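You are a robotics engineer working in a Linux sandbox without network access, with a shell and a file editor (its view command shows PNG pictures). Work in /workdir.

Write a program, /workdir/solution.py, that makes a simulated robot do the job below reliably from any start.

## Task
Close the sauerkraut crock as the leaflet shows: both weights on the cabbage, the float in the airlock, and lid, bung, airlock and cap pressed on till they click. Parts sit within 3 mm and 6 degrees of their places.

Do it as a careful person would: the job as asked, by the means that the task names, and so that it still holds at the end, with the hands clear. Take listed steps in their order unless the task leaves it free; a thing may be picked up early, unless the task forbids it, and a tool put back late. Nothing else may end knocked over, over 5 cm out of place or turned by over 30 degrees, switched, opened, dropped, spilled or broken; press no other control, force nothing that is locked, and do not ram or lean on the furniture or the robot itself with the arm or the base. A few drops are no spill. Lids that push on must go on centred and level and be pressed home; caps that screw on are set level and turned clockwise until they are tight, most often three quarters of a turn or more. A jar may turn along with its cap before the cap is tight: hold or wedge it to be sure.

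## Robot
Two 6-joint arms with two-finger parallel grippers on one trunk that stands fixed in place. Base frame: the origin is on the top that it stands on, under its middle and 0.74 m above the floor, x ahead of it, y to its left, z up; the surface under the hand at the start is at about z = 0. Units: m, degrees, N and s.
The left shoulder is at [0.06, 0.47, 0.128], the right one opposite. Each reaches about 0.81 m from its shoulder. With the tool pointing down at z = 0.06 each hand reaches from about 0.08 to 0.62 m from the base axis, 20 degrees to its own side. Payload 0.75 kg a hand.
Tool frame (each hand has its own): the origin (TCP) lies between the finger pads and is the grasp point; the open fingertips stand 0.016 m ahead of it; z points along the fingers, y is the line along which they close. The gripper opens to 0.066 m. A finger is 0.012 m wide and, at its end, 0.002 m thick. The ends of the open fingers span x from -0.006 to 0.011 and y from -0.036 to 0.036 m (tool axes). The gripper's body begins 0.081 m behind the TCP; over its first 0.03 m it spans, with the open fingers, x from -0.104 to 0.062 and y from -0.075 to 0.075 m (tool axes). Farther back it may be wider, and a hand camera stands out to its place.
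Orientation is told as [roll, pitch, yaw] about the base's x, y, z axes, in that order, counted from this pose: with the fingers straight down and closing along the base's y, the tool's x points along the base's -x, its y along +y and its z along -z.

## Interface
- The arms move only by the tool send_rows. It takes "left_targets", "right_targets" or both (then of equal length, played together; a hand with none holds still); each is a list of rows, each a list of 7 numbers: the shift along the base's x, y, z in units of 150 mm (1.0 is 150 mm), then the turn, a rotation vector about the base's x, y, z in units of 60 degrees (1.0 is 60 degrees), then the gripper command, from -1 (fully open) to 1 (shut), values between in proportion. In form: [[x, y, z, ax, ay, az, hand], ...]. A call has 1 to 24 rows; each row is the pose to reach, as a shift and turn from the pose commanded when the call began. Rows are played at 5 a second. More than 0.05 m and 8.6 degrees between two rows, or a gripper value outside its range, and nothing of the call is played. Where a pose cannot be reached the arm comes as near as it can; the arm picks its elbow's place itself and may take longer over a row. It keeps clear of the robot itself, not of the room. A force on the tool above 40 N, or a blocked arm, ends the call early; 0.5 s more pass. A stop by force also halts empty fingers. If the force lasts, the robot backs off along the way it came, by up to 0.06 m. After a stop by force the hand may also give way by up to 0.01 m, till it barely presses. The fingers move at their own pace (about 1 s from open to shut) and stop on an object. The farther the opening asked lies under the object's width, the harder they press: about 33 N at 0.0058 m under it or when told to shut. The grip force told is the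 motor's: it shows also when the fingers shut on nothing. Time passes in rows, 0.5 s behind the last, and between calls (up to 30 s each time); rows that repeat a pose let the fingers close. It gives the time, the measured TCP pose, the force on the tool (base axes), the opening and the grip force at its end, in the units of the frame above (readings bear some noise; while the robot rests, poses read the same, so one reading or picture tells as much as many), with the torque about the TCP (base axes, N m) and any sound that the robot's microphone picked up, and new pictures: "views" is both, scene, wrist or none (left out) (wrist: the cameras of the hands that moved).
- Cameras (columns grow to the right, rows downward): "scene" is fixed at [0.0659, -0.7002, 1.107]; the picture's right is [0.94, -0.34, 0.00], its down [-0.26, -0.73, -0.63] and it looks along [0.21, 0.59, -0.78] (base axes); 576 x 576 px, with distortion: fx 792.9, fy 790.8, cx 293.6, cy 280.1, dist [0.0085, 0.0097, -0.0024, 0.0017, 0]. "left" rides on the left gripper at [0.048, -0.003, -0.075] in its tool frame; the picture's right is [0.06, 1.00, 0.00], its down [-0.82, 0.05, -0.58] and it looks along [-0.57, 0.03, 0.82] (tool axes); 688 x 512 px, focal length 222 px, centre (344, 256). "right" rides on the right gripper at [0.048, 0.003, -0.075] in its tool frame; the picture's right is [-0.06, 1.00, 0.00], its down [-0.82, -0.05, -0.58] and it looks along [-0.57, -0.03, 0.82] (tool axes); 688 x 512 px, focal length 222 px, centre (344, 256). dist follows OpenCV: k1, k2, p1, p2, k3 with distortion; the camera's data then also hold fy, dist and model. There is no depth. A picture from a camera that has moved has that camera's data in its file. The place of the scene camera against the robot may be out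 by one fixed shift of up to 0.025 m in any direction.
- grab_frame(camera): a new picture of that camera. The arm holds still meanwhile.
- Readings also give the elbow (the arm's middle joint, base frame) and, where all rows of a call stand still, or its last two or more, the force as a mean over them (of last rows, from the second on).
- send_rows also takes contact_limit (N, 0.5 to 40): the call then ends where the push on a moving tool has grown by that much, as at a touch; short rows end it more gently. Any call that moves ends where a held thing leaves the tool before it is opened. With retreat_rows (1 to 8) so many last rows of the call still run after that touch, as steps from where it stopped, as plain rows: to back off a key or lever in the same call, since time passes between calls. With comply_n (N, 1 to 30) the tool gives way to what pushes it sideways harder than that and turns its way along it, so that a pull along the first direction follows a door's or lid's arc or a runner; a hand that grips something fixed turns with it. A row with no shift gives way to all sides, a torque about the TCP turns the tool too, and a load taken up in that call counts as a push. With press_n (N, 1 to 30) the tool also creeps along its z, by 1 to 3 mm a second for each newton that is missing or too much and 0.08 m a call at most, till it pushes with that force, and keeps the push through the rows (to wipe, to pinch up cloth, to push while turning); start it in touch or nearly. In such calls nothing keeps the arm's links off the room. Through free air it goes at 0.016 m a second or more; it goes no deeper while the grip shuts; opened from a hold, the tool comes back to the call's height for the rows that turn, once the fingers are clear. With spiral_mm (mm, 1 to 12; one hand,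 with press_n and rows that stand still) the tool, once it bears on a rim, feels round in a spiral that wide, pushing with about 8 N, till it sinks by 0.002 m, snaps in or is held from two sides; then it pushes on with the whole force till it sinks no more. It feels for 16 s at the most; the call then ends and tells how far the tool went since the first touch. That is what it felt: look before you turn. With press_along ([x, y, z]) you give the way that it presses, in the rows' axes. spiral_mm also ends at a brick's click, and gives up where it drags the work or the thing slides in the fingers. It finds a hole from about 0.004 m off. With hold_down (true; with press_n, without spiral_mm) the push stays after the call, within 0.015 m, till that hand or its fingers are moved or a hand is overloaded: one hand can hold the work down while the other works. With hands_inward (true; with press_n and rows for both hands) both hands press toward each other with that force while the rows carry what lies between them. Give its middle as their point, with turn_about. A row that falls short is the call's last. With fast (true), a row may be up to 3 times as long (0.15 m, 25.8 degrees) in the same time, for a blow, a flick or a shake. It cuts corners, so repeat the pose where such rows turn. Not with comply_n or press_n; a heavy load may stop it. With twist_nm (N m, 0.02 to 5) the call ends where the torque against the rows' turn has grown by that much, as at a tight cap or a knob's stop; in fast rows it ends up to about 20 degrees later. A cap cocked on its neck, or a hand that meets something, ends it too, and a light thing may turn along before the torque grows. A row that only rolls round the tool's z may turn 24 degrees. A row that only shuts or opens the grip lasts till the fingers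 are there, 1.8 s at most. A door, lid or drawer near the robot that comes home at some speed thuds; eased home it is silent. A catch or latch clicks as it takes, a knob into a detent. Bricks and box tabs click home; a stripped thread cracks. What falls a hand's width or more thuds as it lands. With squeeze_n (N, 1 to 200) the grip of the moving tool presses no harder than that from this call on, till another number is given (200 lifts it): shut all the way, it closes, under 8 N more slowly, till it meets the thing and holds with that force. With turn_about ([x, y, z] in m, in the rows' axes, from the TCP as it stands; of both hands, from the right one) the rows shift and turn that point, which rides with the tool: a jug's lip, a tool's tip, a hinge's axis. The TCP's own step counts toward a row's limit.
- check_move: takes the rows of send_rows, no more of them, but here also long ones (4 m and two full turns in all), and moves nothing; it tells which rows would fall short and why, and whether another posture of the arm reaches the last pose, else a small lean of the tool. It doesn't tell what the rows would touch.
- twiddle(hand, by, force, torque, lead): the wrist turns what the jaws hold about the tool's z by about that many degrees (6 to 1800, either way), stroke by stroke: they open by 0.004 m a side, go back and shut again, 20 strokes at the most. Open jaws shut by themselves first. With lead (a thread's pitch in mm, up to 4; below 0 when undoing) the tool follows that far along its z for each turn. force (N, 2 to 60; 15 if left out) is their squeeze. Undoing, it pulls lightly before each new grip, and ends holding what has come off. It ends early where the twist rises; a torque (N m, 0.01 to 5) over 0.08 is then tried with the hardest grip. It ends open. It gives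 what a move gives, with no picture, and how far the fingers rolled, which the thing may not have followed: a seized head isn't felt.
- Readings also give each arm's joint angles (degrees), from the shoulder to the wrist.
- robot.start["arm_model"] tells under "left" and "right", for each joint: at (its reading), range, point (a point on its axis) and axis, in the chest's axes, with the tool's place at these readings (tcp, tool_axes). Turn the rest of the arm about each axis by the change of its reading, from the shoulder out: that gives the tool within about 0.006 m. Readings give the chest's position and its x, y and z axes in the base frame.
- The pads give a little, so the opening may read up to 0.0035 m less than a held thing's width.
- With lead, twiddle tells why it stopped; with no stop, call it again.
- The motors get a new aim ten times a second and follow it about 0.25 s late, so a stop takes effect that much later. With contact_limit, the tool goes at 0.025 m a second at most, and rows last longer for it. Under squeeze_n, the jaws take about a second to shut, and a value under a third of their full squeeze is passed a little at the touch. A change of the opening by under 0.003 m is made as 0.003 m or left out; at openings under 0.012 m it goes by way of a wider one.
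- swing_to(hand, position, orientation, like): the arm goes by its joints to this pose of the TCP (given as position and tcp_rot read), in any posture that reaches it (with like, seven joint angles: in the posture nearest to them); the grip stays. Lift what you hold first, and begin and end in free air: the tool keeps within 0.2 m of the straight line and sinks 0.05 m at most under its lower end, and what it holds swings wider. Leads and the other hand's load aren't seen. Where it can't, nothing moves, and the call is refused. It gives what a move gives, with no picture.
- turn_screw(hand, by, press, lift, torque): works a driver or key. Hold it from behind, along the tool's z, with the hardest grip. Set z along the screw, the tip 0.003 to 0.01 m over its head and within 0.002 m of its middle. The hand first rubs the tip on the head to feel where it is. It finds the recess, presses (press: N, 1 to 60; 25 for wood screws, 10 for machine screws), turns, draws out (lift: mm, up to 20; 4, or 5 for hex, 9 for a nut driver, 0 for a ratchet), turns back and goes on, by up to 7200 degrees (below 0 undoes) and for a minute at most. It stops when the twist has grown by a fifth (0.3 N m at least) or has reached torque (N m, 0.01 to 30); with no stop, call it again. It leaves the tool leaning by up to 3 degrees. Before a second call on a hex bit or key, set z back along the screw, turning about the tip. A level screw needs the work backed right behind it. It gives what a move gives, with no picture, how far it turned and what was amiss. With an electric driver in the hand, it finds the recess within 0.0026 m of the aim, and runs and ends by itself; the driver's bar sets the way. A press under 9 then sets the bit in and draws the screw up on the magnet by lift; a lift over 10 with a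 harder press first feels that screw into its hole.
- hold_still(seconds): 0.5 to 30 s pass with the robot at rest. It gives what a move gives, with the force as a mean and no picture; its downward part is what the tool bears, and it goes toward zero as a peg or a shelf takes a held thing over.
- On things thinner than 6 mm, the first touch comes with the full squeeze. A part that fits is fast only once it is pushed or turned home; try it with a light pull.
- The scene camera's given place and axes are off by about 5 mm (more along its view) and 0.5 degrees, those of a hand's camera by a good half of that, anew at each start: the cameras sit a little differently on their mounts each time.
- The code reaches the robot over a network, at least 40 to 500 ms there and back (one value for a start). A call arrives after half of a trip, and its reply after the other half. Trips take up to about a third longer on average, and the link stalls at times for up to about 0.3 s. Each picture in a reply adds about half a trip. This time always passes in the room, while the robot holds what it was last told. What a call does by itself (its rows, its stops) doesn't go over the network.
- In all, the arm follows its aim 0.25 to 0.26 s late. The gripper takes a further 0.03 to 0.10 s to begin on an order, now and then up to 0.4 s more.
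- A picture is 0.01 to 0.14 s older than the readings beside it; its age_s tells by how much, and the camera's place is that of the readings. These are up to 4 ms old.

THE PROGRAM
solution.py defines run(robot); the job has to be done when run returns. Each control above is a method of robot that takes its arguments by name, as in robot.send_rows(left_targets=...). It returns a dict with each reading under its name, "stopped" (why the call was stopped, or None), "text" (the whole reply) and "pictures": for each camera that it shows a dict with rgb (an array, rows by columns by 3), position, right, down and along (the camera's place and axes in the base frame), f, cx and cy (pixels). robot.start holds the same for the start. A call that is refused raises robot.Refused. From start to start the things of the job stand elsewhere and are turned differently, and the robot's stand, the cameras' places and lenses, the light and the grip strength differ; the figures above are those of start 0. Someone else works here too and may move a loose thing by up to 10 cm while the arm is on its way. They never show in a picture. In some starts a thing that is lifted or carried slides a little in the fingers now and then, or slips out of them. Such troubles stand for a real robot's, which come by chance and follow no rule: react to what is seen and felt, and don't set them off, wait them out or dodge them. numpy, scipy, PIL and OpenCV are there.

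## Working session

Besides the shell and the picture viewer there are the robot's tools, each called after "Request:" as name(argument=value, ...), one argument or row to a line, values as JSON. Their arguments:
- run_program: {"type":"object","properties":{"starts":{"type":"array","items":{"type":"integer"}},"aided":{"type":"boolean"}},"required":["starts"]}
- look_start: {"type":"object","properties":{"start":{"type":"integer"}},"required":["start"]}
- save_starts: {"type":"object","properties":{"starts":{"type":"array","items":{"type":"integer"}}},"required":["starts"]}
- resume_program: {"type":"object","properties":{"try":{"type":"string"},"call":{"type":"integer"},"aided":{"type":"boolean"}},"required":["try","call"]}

Start 0 reads:
time_s: 0.0
left_position: [0.3531, 0.3372, 0.2606]
left_tcp_rot: [0.5, 1.0, -0.2]
left_force: [0.9, -0.4, 0.4]
left_torque: [0.0, -0.01, -0.01]
left_finger_gap: 0.0659
left_grasp_force: 0.1
left_joint angles: [24.4, -6.2, 0.0, 90.9, 0.0, 96.4, 24.2]
left_elbow: [0.085, 0.459, 0.4331]
right_position: [0.286, -0.0323, 0.2574]
right_tcp_rot: [-1.2, 0.7, 0.4]
right_force: [1.0, 0.7, 0.6]
right_torque: [0.01, 0.0, 0.0]
right_finger_gap: 0.0659
right_grasp_force: 0.0
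right_joint angles: [62.7, 35.2, 0.0, 31.6, 0.1, 114.5, 62.2]
right_elbow: [0.162, -0.273, 0.3389]
chest position: [-0.0001, 0.0001, 0.128]
chest axes: [[1.0, -0.0002, 0.0], [0.0002, 1.0, 0.0], [0.0, 0.0, 1.0]]
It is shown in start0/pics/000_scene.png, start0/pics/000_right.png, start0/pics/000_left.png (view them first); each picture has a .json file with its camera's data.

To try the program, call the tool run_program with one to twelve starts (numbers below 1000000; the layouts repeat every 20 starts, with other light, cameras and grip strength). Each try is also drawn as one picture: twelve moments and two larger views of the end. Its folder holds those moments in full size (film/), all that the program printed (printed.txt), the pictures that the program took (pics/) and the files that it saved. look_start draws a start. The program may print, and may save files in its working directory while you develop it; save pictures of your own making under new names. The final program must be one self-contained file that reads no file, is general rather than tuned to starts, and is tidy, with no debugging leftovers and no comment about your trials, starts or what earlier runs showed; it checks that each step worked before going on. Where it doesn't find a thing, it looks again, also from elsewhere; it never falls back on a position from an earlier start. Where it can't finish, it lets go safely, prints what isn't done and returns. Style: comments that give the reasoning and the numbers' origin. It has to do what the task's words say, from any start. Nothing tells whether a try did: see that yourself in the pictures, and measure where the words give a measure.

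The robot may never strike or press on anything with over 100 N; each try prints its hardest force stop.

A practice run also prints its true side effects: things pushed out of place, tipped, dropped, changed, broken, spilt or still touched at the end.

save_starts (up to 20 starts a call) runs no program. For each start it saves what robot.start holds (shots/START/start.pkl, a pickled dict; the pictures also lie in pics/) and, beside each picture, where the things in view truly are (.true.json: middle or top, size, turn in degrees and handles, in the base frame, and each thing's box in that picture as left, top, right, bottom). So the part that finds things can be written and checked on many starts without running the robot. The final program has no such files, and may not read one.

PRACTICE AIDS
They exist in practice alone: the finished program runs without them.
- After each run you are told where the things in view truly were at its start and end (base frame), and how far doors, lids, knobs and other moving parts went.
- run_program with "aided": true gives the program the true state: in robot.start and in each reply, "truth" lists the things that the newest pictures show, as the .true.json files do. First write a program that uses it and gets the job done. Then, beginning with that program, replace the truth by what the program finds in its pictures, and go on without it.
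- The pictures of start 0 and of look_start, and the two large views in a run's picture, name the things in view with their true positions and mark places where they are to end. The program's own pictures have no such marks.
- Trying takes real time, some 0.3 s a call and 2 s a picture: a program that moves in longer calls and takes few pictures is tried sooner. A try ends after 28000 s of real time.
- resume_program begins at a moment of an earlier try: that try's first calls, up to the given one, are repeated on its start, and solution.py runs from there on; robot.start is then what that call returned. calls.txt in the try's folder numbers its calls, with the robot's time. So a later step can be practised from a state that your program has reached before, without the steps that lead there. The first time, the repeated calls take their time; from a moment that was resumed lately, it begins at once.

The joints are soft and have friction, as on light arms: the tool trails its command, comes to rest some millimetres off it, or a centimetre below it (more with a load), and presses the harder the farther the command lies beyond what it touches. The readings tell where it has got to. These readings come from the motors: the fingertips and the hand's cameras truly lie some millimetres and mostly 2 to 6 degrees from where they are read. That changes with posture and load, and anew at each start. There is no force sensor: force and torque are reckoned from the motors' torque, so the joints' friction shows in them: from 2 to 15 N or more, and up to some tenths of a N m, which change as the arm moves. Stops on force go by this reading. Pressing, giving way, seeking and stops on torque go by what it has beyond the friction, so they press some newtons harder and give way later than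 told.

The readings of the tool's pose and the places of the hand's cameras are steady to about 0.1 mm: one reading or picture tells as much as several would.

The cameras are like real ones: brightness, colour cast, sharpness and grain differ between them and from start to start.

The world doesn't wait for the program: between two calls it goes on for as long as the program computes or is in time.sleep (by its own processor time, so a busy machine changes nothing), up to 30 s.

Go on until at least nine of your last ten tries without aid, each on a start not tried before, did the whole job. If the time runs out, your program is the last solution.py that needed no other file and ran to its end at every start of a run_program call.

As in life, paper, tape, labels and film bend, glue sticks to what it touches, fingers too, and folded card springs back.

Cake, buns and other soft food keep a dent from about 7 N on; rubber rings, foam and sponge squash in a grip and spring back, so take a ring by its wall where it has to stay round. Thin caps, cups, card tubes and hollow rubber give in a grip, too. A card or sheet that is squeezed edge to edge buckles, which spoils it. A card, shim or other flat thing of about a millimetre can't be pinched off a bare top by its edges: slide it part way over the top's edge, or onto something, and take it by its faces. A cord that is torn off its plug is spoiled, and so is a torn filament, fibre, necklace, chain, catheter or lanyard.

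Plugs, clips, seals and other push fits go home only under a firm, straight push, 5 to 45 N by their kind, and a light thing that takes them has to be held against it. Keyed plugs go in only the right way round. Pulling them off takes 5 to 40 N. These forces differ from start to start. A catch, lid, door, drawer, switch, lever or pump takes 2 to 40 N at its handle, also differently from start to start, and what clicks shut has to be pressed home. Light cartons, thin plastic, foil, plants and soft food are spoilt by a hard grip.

```bash
cd /workdir; ls -laR . | head -50; nproc; free -g; python3 -c "import numpy, scipy, cv2, PIL, sys; print(sys.version, numpy.__version__, scipy.__version__, cv2.__version__, PIL.__version__)"
```

```text
.:
total 16
drwxr-xr-x  4 agent agent 4096 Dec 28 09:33 .
drwxr-xr-x 22 root  root  4096 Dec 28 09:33 ..
drwxr-xr-x  2 agent agent 4096 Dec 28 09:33 pics
drwxr-xr-x  3 agent agent 4096 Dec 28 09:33 start0

./pics:
total 8
drwxr-xr-x 2 agent agent 4096 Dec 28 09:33 .
drwxr-xr-x 4 agent agent 4096 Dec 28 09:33 ..

./start0:
total 12
drwxr-xr-x 3 agent agent 4096 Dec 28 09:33 .
drwxr-xr-x 4 agent agent 4096 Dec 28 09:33 ..
drwxr-xr-x 2 agent agent 4096 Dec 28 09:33 pics

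./start0/pics:
total 1292
drwxr-xr-x 2 agent agent   4096 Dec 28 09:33 .
drwxr-xr-x 3 agent agent   4096 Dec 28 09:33 ..
-rw-r--r-- 1 agent agent    198 Jan  1  1970 000_left.json
-rw-r--r-- 1 agent agent 439876 Jan  1  1970 000_left.png
-rw-r--r-- 1 agent agent    200 Jan  1  1970 000_right.json
-rw-r--r-- 1 agent agent 377216 Jan  1  1970 000_right.png
-rw-r--r-- 1 agent agent    276 Jan  1  1970 000_scene.json
-rw-r--r-- 1 agent agent 478084 Jan  1  1970 000_scene.png
2
               total        used        free      shared  buff/cache   available
Mem:               3           0           3           0           0           3
Swap:              0           0           0
3.13.15 (main, Aug  5 2026, 12:25:43) [GCC 15.3.0] 2.3.5 1.16.1 4.12.0 12.3.0
```

View /workdir/start0/pics/000_scene.png

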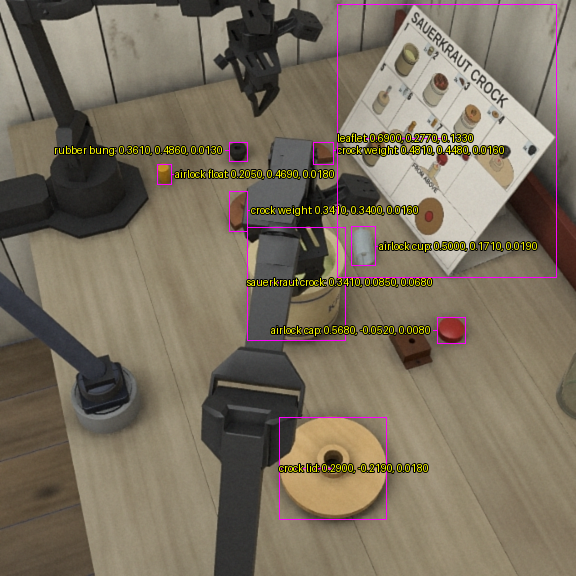

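View /workdir/start0/pics/000_right.png

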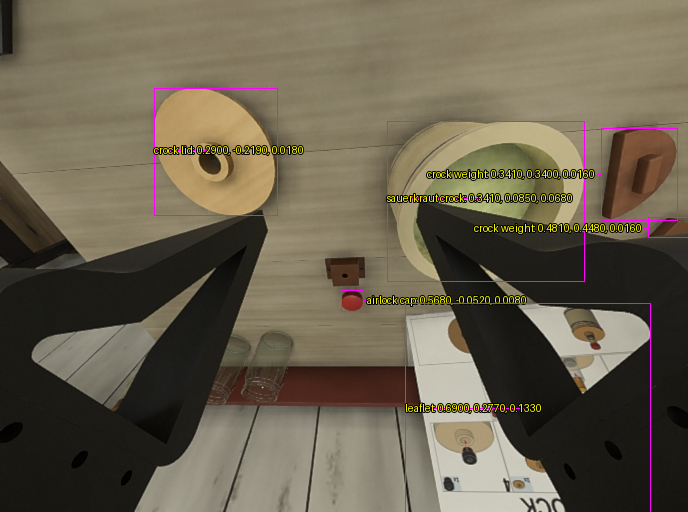

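View /workdir/start0/pics/000_left.png

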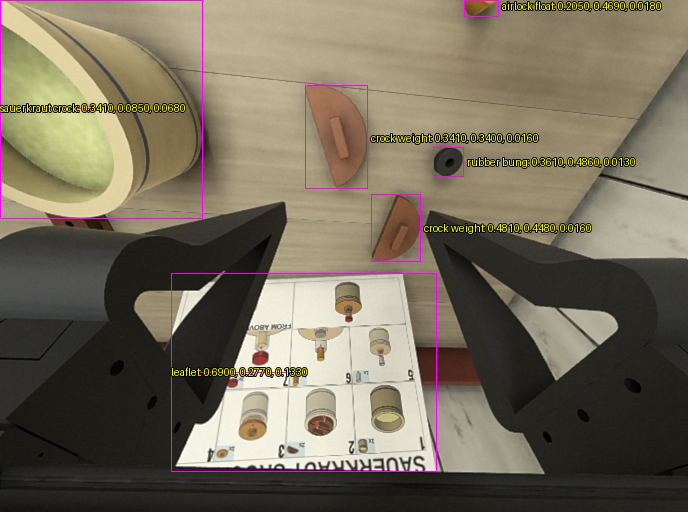

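Request:
save_starts(
  starts=[0,1,2,3,4,5,6,7,8,9,10,11,12,13,14,15,16,17,18,19],
)

```text
shots/0: start.pkl, pics/000_scene.true.json, pics/000_right.true.json, pics/000_left.true.json
shots/1: start.pkl, pics/000_scene.true.json, pics/000_right.true.json, pics/000_left.true.json
shots/2: start.pkl, pics/000_scene.true.json, pics/000_right.true.json, pics/000_left.true.json
shots/3: start.pkl, pics/000_scene.true.json, pics/000_right.true.json, pics/000_left.true.json
shots/4: start.pkl, pics/000_scene.true.json, pics/000_right.true.json, pics/000_left.true.json
shots/5: start.pkl, pics/000_scene.true.json, pics/000_right.true.json, pics/000_left.true.json
shots/6: start.pkl, pics/000_scene.true.json, pics/000_right.true.json, pics/000_left.true.json
shots/7: start.pkl, pics/000_scene.true.json, pics/000_right.true.json, pics/000_left.true.json
shots/8: start.pkl, pics/000_scene.true.json, pics/000_right.true.json, pics/000_left.true.json
shots/9: start.pkl, pics/000_scene.true.json, pics/000_right.true.json, pics/000_left.true.json
shots/10: start.pkl, pics/000_scene.true.json, pics/000_right.true.json, pics/000_left.true.json
shots/11: start.pkl, pics/000_scene.true.json, pics/000_right.true.json, pics/000_left.true.json
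shots/12: start.pkl, pics/000_scene.true.json, pics/000_right.true.json, pics/000_left.true.json
shots/13: start.pkl, pics/000_scene.true.json, pics/000_right.true.json, pics/000_left.true.json
shots/14: start.pkl, pics/000_scene.true.json, pics/000_right.true.json, pics/000_left.true.json
shots/15: start.pkl, pics/000_scene.true.json, pics/000_right.true.json, pics/000_left.true.json
shots/16: start.pkl, pics/000_scene.true.json, pics/000_right.true.json, pics/000_left.true.json
shots/17: start.pkl, pics/000_scene.true.json, pics/000_right.true.json, pics/000_left.true.json
shots/18: start.pkl, pics/000_scene.true.json, pics/000_right.true.json, pics/000_left.true.json
shots/19: start.pkl, pics/000_scene.true.json, pics/000_right.true.json, pics/000_left.true.json
```

```bash
cd /workdir; cat start0/pics/*.json; ls -R shots | head -40
```

```text
{"position": [0.3073, 0.3339, 0.3364], "right": [-0.0574, 0.9983, 0.0104], "down": [0.8262, 0.0416, 0.5618], "along": [0.5605, 0.0408, -0.8272], "f": 222.4, "cx": 344.0, "cy": 256.0, "age_s": 0.051}{"position": [0.2389, -0.0284, 0.3332], "right": [0.052, 0.9984, -0.0193], "down": [0.8236, -0.0319, 0.5661], "along": [0.5647, -0.0454, -0.8241], "f": 222.4, "cx": 344.0, "cy": 256.0, "age_s": 0.044}{"position": [0.0659, -0.7002, 1.107], "right": [0.9415, -0.3371, 0.0], "down": [-0.2626, -0.7333, -0.6271], "along": [0.2114, 0.5904, -0.7789], "f": 792.9, "cx": 293.6, "cy": 280.1, "fy": 790.8, "dist": [0.0085, 0.0097, -0.0024, 0.0017, 0], "model": "radial", "age_s": 0.079}shots:
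0
1
10
11
12
13
14
15
16
17
18
19
2
3
4
5
6
7
8
9

shots/0:
pics
start.pkl

shots/0/pics:
000_left.json
000_left.png
000_left.true.json
000_right.json
000_right.png
000_right.true.json
000_scene.json
000_scene.png
000_scene.true.json

shots/1:
pics
start.pkl
```

```bash
cd /workdir; cat shots/0/pics/000_scene.true.json; echo; python3 -c "
import pickle
d=pickle.load(open('shots/0/start.pkl','rb'))
for k,v in d.items():
    if k=='pictures':
        for c,p in v.items(): print(c,{a:(b if a!='rgb' else b.shape) for a,b in p.items()})
    else: print(k,repr(v))
"
```

```text
{"time_s": 0.0, "things": [{"name": "sauerkraut crock", "centre": [0.341, 0.085, 0.068], "size": [0.156, 0.156, 0.135], "yaw": 61.0, "tilt": 0, "foot_top_z": [0.0, 0.135], "box": [247, 227, 345, 340]}, {"name": "crock weight", "centre": [0.341, 0.34, 0.016], "size": [0.123, 0.06, 0.031], "yaw": 21.0, "tilt": 0, "foot_top_z": [0.0, 0.031], "box": [229, 191, 247, 231]}, {"name": "crock weight", "centre": [0.481, 0.448, 0.016], "size": [0.123, 0.06, 0.031], "yaw": -11.0, "tilt": 0, "foot_top_z": [0.0, 0.031], "box": [313, 142, 333, 164]}, {"name": "airlock float", "centre": [0.205, 0.469, 0.018], "size": [0.023, 0.023, 0.036], "yaw": -35.0, "tilt": 0, "foot_top_z": [0.0, 0.036], "box": [157, 164, 171, 184]}, {"name": "crock lid", "centre": [0.29, -0.219, 0.018], "size": [0.156, 0.156, 0.036], "yaw": 116.0, "tilt": 0, "foot_top_z": [0.0, 0.036], "box": [279, 417, 386, 519]}, {"name": "rubber bung", "centre": [0.361, 0.486, 0.013], "size": [0.036, 0.036, 0.026], "yaw": -116.0, "tilt": 0, "foot_top_z": [0.0, 0.026], "box": [229, 142, 247, 161]}, {"name": "airlock cup", "centre": [0.5, 0.171, 0.019], "size": [0.037, 0.037, 0.077], "yaw": 73.0, "tilt": 90, "foot_top_z": [0.0, 0.037], "box": [351, 226, 375, 265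]}, {"name": "airlock cap", "centre": [0.568, -0.052, 0.008], "size": [0.044, 0.044, 0.016], "yaw": -35.0, "tilt": 0, "foot_top_z": [0.0, 0.016], "box": [437, 317, 465, 343]}, {"name": "leaflet", "centre": [0.69, 0.277, 0.133], "size": [0.42, 0.193, 0.265], "yaw": -84.0, "tilt": 0, "foot_top_z": [0.0, 0.265], "box": [337, 4, 556, 277]}]}
stopped None
text 'time_s: 0.0\nleft_position: [0.3531, 0.3372, 0.2606]\nleft_tcp_rot: [0.5, 1.0, -0.2]\nleft_force: [0.9, -0.4, 0.4]\nleft_torque: [0.0, -0.01, -0.01]\nleft_finger_gap: 0.0659\nleft_grasp_force: 0.1\nleft_joint angles: [24.4, -6.2, 0.0, 90.9, 0.0, 96.4, 24.2]\nleft_elbow: [0.085, 0.459, 0.4331]\nright_position: [0.286, -0.0323, 0.2574]\nright_tcp_rot: [-1.2, 0.7, 0.4]\nright_force: [1.0, 0.7, 0.6]\nright_torque: [0.01, 0.0, 0.0]\nright_finger_gap: 0.0659\nright_grasp_force: 0.0\nright_joint angles: [62.7, 35.2, 0.0, 31.6, 0.1, 114.5, 62.2]\nright_elbow: [0.162, -0.273, 0.3389]\nchest position: [-0.0001, 0.0001, 0.128]\nchest axes: [[1.0, -0.0002, 0.0], [0.0002, 1.0, 0.0], [0.0, 0.0, 1.0]]'
time_s 0.0
left_position [0.3531, 0.3372, 0.2606]
left_tcp_rot [0.5, 1.0, -0.2]
left_force [0.9, -0.4, 0.4]
left_torque [0.0, -0.01, -0.01]
left_finger_gap 0.0659
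left_grasp_force 0.1
left_joint angles [24.4, -6.2, 0.0, 90.9, 0.0, 96.4, 24.2]
left_elbow [0.085, 0.459, 0.4331]
right_position [0.286, -0.0323, 0.2574]
right_tcp_rot [-1.2, 0.7, 0.4]
right_force [1.0, 0.7, 0.6]
right_torque [0.01, 0.0, 0.0]
right_finger_gap 0.0659
right_grasp_force 0.0
right_joint angles [62.7, 35.2, 0.0, 31.6, 0.1, 114.5, 62.2]
right_elbow [0.162, -0.273, 0.3389]
chest position [-0.0001, 0.0001, 0.128]
chest axes [[1.0, -0.0002, 0.0], [0.0002, 1.0, 0.0], [0.0, 0.0, 1.0]]
scene {'position': array([ 0.0659, -0.7002,  1.107 ]), 'right': array([ 0.9415, -0.3371,  0.    ]), 'down': array([-0.2626, -0.7333, -0.6271]), 'along': array([ 0.2114,  0.5904, -0.7789]), 'f': 792.9, 'cx': 293.6, 'cy': 280.1, 'fy': 790.8, 'dist': array([ 0.0085,  0.0097, -0.0024,  0.0017,  0.    ]), 'model': 'radial', 'age_s': 0.079, 'rgb': (576, 576, 3)}
right {'position': array([ 0.2389, -0.0284,  0.3332]), 'right': array([ 0.052 ,  0.9984, -0.0193]), 'down': array([ 0.8236, -0.0319,  0.5661]), 'along': array([ 0.5647, -0.0454, -0.8241]), 'f': 222.4, 'cx': 344.0, 'cy': 256.0, 'age_s': 0.044, 'rgb': (512, 688, 3)}
left {'position': array([0.3073, 0.3339, 0.3364]), 'right': array([-0.0574,  0.9983,  0.0104]), 'down': array([0.8262, 0.0416, 0.5618]), 'along': array([ 0.5605,  0.0408, -0.8272]), 'f': 222.4, 'cx': 344.0, 'cy': 256.0, 'age_s': 0.051, 'rgb': (512, 688, 3)}
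arm_model {'left': {'at': [24.43, -6.19, 0.0, 90.93, -0.01, 96.37, 24.23], 'range': [[-175.0, 175.0], [-104.0, 70.0], [0.0, 0.0], [2.0, 178.0], [-175.0, 175.0], [-105.0, 126.0], [-175.0, 175.0]], 'point': [[0.06, 0.47, -0.048], [0.06, 0.47, 0.0], [0.06, 0.47, 0.0], [0.0844, 0.4589, 0.3047], [0.2658, 0.3765, 0.3231], [0.3564, 0.3354, 0.3322], [0.3546, 0.3362, 0.2275]], 'axis': [[0.0, 0.0, -1.0], [0.4135, 0.9105, 0.0], [0.0, 0.0, 0.0], [0.4135, 0.9105, 0.0], [-0.9066, 0.4118, -0.0918], [0.4135, 0.9105, 0.0001], [0.0175, -0.0081, 0.9998]], 'slides': [False, False, False, False, False, False, False], 'tcp': [0.353, 0.337, 0.1325], 'tool_axes': [[-0.9999, 0.0026, 0.0167], [0.0027, 1.0, 0.008], [-0.0167, 0.0081, -0.9998]]}, 'right': {'at': [62.65, 35.17, 0.0, 31.65, 0.11, 114.55, 62.21], 'range': [[-175.0, 175.0], [-104.0, 70.0], [0.0, 0.0], [2.0, 178.0], [-175.0, 175.0], [-105.0, 126.0], [-175.0, 175.0]], 'point': [[0.06, -0.47, -0.048], [0.06, -0.47, 0.0], [0.06, -0.47, 0.0], [0.1617, -0.2733, 0.211], [0.2462, -0.11, 0.2897], [0.2884, -0.0283, 0.3291], [0.2871, -0.0305, 0.2244]], 'axis': [[0.0, 0.0, 1.0], [-0.8882, 0.4594, 0.0], [0.0, 0.0, 0.0], [-0.8882, 0.4594, 0.0], [0.4223, 0.8165, 0.3937], [-0.8886, 0.4587, 0.0018], [-0.0125, -0.0203, -0.9997]], 'slides': [False, False, False, False, False, False, False], 'tcp': [0.286, -0.0324, 0.1294], 'tool_axes': [[-0.9999, -0.0075, 0.0119], [-0.0078, 0.9998, -0.0202], [-0.0117, -0.0203, -0.9997]]}}
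```

```bash
cd /workdir; mkdir -p tmp; python3 -c "
import cv2, numpy as np
for g in range(0,20,6):
    ims=[cv2.imread(f'shots/{i}/pics/000_scene.png') if i<20 else np.zeros((576,576,3),np.uint8) for i in range(g,g+6)]
    for i,im in enumerate(ims): cv2.putText(im,str(g+i),(5,25),0,0.8,(0,255,255),2)
    cv2.imwrite(f'tmp/sc{g}.png',np.vstack([np.hstack(ims[:3]),np.hstack(ims[3:])]))
"
```

```text
(no output)
```

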